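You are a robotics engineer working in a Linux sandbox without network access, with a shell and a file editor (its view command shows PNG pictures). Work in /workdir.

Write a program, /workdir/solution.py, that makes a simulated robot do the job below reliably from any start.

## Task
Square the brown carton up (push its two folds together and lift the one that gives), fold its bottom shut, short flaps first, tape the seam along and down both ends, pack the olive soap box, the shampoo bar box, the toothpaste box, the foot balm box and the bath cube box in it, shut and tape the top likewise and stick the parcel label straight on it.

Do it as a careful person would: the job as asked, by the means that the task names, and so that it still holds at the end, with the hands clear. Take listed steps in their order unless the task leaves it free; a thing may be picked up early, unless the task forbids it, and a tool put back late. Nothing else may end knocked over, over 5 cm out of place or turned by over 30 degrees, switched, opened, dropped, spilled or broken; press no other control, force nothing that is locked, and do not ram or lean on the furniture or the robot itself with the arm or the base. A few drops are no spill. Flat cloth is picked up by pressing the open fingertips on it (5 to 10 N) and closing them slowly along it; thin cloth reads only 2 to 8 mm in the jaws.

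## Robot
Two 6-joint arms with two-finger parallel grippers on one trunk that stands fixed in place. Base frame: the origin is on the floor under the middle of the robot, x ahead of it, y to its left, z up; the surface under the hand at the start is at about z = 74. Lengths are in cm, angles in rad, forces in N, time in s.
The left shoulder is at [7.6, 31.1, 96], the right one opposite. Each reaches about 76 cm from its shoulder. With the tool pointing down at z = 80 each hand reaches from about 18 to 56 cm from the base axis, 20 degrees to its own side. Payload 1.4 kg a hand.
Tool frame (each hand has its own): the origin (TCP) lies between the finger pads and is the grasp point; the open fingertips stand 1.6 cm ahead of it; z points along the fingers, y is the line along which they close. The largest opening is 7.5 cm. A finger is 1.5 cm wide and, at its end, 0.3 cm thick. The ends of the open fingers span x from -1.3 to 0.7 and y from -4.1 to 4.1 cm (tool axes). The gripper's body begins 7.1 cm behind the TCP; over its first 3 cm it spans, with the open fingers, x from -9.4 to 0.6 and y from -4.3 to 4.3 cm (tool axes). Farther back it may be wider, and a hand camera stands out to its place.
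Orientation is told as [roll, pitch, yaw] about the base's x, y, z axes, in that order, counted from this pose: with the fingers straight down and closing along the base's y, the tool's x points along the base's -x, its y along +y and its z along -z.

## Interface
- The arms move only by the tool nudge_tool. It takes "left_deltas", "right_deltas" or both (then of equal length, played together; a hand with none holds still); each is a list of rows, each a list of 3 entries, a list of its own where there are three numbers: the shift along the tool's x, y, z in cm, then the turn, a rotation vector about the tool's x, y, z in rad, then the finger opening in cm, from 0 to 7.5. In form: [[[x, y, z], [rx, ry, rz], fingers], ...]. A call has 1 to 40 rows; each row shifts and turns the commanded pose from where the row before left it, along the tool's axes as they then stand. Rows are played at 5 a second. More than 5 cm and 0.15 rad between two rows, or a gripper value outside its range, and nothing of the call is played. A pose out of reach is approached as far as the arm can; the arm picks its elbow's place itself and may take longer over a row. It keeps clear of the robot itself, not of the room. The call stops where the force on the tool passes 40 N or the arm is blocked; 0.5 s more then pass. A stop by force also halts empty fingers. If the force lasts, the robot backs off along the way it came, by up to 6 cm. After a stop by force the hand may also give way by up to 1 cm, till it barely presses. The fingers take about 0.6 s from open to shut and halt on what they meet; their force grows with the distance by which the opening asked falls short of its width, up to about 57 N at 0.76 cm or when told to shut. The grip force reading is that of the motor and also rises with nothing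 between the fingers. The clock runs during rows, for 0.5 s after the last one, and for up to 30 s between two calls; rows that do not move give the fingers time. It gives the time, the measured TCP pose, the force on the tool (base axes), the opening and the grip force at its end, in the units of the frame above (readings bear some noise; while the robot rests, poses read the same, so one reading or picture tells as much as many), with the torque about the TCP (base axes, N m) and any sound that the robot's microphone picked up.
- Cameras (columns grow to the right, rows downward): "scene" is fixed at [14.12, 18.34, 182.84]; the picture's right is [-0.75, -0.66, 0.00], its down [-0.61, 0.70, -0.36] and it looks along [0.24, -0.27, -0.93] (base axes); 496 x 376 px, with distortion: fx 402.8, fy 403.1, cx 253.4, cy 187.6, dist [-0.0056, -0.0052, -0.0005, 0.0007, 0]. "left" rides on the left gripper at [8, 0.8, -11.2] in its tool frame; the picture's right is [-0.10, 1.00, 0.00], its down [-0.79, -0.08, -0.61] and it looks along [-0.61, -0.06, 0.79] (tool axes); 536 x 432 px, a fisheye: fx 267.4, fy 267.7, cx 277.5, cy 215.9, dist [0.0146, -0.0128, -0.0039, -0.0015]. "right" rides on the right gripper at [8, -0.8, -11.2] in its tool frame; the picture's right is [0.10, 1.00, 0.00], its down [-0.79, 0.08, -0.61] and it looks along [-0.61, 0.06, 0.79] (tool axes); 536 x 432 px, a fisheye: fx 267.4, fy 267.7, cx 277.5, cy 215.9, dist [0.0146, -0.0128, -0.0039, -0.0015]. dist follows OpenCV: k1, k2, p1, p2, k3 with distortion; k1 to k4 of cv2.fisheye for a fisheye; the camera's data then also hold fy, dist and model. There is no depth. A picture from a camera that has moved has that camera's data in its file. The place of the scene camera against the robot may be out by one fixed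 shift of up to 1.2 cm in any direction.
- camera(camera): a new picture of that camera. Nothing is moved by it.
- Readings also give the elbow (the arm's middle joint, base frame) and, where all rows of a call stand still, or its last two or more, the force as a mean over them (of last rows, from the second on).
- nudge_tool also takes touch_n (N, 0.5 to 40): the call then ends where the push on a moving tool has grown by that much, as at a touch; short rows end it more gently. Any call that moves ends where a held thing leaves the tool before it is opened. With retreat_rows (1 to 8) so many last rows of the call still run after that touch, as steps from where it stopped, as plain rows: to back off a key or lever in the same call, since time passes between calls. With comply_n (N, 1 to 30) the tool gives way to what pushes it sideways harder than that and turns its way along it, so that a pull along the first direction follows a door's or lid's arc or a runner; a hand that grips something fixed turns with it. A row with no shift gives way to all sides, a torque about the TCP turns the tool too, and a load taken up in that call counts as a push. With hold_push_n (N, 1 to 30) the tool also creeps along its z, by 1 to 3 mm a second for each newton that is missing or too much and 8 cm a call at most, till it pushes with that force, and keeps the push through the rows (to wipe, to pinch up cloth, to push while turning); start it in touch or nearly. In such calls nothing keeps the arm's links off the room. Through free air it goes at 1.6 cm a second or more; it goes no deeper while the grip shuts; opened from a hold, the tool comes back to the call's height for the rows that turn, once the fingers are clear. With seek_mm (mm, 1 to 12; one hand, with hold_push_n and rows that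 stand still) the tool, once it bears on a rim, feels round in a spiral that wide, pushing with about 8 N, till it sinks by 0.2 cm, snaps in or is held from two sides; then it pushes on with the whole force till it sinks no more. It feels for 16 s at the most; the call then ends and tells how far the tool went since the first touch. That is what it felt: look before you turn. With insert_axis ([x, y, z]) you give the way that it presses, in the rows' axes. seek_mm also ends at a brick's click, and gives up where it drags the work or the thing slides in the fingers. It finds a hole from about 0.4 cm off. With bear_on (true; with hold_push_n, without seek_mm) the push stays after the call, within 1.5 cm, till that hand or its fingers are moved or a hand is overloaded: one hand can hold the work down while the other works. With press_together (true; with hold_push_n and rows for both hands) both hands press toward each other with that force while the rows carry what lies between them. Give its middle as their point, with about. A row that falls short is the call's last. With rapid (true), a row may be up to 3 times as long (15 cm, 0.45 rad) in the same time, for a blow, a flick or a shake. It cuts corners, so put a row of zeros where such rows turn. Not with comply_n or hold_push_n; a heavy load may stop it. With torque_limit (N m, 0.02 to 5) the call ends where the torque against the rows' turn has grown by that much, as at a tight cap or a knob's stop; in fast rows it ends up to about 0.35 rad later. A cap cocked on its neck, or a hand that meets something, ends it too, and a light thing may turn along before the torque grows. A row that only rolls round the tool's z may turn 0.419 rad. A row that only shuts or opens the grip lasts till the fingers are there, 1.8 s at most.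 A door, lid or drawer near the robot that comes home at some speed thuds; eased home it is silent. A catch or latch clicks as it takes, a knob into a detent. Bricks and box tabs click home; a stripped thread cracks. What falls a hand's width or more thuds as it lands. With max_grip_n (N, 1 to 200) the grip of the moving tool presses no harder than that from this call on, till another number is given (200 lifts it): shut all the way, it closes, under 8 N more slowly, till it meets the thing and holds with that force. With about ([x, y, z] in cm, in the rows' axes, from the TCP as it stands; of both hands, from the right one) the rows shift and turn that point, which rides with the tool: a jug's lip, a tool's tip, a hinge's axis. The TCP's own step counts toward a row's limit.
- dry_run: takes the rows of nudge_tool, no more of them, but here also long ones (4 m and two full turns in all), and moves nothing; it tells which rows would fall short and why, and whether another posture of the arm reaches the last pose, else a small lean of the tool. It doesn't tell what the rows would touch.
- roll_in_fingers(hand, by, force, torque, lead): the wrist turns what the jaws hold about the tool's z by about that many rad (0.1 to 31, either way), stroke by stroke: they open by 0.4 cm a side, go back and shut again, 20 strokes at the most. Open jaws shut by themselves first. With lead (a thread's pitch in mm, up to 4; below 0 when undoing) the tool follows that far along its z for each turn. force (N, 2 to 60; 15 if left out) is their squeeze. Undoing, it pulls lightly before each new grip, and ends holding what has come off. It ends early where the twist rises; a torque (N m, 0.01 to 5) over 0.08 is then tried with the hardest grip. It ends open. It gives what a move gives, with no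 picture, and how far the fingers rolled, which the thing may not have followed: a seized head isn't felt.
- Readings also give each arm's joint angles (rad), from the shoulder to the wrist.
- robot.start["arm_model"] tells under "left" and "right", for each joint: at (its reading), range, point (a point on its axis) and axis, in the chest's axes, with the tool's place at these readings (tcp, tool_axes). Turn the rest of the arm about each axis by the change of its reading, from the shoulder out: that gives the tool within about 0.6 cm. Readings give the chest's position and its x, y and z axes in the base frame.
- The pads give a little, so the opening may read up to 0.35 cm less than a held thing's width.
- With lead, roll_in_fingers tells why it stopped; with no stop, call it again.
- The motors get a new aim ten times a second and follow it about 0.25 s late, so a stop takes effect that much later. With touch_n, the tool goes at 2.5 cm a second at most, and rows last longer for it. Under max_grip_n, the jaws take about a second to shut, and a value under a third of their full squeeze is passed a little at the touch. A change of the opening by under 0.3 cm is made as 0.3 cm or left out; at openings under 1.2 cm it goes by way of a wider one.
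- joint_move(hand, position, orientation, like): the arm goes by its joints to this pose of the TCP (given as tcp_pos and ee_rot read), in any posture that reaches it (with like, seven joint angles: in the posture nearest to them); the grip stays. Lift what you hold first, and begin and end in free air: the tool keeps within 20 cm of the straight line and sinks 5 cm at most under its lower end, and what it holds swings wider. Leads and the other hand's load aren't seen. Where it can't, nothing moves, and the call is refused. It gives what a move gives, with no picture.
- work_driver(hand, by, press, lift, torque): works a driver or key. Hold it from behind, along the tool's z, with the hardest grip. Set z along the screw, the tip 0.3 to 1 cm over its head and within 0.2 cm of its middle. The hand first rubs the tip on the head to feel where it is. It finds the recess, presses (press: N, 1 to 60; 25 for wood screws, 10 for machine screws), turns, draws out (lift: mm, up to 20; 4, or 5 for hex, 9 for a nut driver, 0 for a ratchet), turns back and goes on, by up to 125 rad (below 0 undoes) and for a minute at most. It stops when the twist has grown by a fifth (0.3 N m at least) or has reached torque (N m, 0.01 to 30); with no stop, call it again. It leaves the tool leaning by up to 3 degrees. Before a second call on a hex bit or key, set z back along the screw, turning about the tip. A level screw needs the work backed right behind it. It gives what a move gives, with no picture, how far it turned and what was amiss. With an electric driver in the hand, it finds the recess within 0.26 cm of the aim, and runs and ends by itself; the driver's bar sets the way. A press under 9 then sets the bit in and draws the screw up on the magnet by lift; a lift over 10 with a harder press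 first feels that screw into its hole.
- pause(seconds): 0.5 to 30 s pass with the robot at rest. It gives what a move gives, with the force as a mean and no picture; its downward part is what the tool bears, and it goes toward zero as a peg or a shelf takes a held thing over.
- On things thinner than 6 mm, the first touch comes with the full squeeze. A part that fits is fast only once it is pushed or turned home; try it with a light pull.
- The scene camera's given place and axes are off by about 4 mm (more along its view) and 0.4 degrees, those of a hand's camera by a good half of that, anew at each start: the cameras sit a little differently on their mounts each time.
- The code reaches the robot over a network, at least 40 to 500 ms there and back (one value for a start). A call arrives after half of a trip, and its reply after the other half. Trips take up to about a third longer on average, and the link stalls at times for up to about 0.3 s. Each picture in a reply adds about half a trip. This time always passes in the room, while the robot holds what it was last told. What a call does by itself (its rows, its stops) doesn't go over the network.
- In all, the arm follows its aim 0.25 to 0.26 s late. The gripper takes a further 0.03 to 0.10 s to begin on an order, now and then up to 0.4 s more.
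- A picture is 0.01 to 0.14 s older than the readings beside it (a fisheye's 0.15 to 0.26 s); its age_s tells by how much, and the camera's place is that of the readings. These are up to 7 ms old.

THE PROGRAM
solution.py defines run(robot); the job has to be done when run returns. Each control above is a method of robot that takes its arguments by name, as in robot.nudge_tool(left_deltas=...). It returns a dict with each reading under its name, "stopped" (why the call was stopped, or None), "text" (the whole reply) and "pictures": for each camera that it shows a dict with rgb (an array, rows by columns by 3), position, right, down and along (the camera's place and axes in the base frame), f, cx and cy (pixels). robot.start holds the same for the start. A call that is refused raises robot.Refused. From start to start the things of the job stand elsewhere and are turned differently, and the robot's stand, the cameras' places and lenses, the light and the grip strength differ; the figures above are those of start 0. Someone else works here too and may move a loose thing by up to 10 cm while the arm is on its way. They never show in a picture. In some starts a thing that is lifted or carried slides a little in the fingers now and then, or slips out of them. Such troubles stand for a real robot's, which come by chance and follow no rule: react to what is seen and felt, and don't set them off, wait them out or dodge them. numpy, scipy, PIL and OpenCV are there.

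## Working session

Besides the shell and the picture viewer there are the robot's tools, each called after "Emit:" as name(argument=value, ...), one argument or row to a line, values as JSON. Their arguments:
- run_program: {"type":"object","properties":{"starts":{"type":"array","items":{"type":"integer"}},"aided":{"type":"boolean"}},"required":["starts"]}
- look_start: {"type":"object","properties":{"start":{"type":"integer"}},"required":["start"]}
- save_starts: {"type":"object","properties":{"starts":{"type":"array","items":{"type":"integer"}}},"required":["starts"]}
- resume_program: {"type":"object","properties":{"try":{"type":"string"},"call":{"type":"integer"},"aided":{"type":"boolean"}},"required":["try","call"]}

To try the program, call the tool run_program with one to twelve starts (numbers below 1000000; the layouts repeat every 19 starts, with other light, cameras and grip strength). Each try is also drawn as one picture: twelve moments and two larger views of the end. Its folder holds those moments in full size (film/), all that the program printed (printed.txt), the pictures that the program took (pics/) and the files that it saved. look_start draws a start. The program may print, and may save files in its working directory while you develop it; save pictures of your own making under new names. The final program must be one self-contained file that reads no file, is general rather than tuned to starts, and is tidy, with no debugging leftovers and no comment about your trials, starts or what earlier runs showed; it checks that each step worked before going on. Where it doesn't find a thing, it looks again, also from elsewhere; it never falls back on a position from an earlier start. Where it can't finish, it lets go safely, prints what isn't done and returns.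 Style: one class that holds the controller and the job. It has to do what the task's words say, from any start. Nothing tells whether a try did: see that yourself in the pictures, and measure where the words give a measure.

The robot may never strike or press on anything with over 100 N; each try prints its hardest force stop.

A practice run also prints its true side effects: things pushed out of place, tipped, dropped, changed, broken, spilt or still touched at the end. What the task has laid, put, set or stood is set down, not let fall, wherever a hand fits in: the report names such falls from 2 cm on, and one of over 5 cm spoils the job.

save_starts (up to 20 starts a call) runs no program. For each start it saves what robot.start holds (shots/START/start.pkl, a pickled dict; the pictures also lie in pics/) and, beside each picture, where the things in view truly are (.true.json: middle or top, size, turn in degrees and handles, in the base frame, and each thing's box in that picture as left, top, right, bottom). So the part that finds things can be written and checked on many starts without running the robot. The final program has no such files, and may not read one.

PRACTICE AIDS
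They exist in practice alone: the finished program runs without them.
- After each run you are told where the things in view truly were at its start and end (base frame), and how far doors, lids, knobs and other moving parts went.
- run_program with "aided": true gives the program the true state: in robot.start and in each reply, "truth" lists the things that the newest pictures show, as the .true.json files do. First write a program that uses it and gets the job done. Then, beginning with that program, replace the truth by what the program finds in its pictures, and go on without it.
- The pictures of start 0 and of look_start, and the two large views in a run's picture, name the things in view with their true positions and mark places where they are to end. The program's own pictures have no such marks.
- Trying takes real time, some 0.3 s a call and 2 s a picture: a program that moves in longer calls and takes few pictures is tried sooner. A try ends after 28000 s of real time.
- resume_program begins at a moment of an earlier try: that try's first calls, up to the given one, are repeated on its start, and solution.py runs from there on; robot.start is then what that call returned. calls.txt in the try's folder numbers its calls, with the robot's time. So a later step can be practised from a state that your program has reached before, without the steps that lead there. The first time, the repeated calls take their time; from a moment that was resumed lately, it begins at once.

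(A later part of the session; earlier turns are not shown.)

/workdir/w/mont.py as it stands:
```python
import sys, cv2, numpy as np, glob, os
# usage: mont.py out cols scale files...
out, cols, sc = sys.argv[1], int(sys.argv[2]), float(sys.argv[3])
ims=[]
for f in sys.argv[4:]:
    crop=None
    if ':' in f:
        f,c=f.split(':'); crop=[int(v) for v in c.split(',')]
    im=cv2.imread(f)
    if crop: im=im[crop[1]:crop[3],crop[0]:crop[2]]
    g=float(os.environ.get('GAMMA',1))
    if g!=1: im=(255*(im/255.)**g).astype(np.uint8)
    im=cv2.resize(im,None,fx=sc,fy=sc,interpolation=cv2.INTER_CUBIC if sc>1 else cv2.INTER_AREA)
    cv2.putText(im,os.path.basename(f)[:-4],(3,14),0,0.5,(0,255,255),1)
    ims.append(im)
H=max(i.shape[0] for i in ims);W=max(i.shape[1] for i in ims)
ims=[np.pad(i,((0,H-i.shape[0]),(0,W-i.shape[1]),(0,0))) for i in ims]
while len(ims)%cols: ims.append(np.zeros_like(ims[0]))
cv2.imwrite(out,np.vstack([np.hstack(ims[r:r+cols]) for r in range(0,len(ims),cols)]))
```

```bash
cd /workdir && ls && ls src w && ls runs/054_start17/pics/
```

```text
build.py
pics
runs
shots
solution.py
src
start0
w
src:
a_head.py
c_motion.py
dev.py
e_job.py
f_flaps.py

w:
all0.png
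all1.png
base.py
board.png
cam.py
dev.py
dry.py
e1.py
e10.py
e11.py
e12.py
e13.py
e14.py
e15.py
e16.py
e17.py
e18.py
e19.py
e2.py
e20.py
e21.py
e22.py
e23.py
e24.py
e25.py
e26.py
e27.py
e28.py
e29.py
e3.py
e30.py
e31.py
e4.py
e5.py
e6.py
e7.py
e8.py
e9.py
gun.py
kin.py
look.py
m.png
m2.png
mont.py
off.py
r0.png
s0.png
s1.py
s2.py
s3.py
s4.py
s5.py
s6.py
t1.py
t2.py
t3.py
t4.py
135_scene.json
135_scene.png
142_left.json
142_left.png
145_left.json
145_left.png
148_left.json
148_left.png
150_left.json
150_left.png
152_left.json
152_left.png
154_left.json
154_left.png
156_left.json
156_left.png
158_left.json
158_left.png
159_scene.json
159_scene.png
```

```bash
cd /workdir && python3 w/mont.py w/m.png 4 1 runs/054_start17/pics/*.png && cat runs/054_start17/printed.txt | tail -40
```

```text
[36.23698278 16.40021213 91.35608857] -2.915782848643673
  T105 (4, 1.55, 30) wall=88 bbf=88 fbf=90 lbf=90 rbf=90 ([34.3, -12.3, 87.1], -57.0, 90) 
      roller (5.3 0.1 0.9) f (-0.1 -0.7 -9.5)  [] ['heard: rip, rip']
  T106 (9, 1.55, 45) wall=88 bbf=88 fbf=90 lbf=90 rbf=90 ([34.3, -12.3, 87.1], -57.0, 90) 
      roller (10.6 -0.4 0.8) f (-0.1 -0.6 -8.3)  [] ['heard: rip']
  T108 (11.3, 1.55, 52) wall=88 bbf=88 fbf=90 lbf=90 rbf=90  ('in', [41.1, -7.9, 91.6], -57.0)
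      roller (13.4 -0.2 -1.8) f (0.4 0.8 -0.5)  [] []
  T109 (12.6, 1.1, 55) wall=88 bbf=88 fbf=90 lbf=90 rbf=90  ('in', [41.1, -7.9, 91.6], -57.0)
      roller (13.1 0.1 -0.2) f (-0.9 -1.4 -0.2)  [] []
  T111 (13.05, 0, 55) wall=88 bbf=88 fbf=90 lbf=90 rbf=90  ('in', [41.1, -7.9, 91.6], -57.0)
      roller (11.6 0.4 0.8) f (-0.9 -0.5 -0.7)  [] []
  T112 (13.05, -2.5, 55) wall=88 bbf=88 fbf=90 lbf=90 rbf=90  ('in', [41.6, -8.8, 91.6], -57.0)
      roller (11.6 0.4 -1.6) f (-0.7 -0.1 -0.7)  [] []
  T114 (13.05, -4.5, 55) wall=88 bbf=88 fbf=90 lbf=90 rbf=90  ('in', [41.6, -8.8, 91.6], -57.0)
      roller (11.7 0.4 -3.7) f (-1.1 -0.5 -1.0)  [] []
== end call 114 t=253
  T116 (13.05, -4.5, 45) wall=88 bbf=88 fbf=90 lbf=90 rbf=90  ('in', [41.7, -8.9, 91.6], -57.0)
      roller (11.6 0.5 -4.2) f (-0.8 0.1 -1.0)  [] []
  T118 (13.3, -4.5, 35) wall=88 bbf=88 fbf=90 lbf=90 rbf=90  ('in', [41.8, -9.0, 91.6], -57.0)
      roller (11.5 0.6 -4.3) f (-0.7 -0.1 -0.8)  [] []
  T120 (13.8, -4.5, 25) wall=88 bbf=88 fbf=90 lbf=90 rbf=90  ('in', [41.9, -9.3, 91.6], -57.0)
      roller (11.8 0.5 -4.5) f (-0.3 0.8 -0.5)  [] []
  T122 (16, -4.5, 25) wall=88 bbf=88 fbf=90 lbf=90 rbf=90  ('in', [41.9, -9.3, 91.6], -57.0)
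      roller (16.3 -0.3 -3.9) f (-0.5 -0.8 -1.3)  [] []
  T124 (19, -4.5, 25) wall=88 bbf=88 fbf=90 lbf=90 rbf=90  ('in', [41.9, -9.3, 91.6], -57.0)
      roller (19.5 -0.5 -4.0) f (-0.4 0.3 -0.7)  [] ['heard: snap']
  T125  wall=88 bbf=88 fbf=90 lbf=90 ([35.1, -13.8, 87.1], -57.0, 90) 
```

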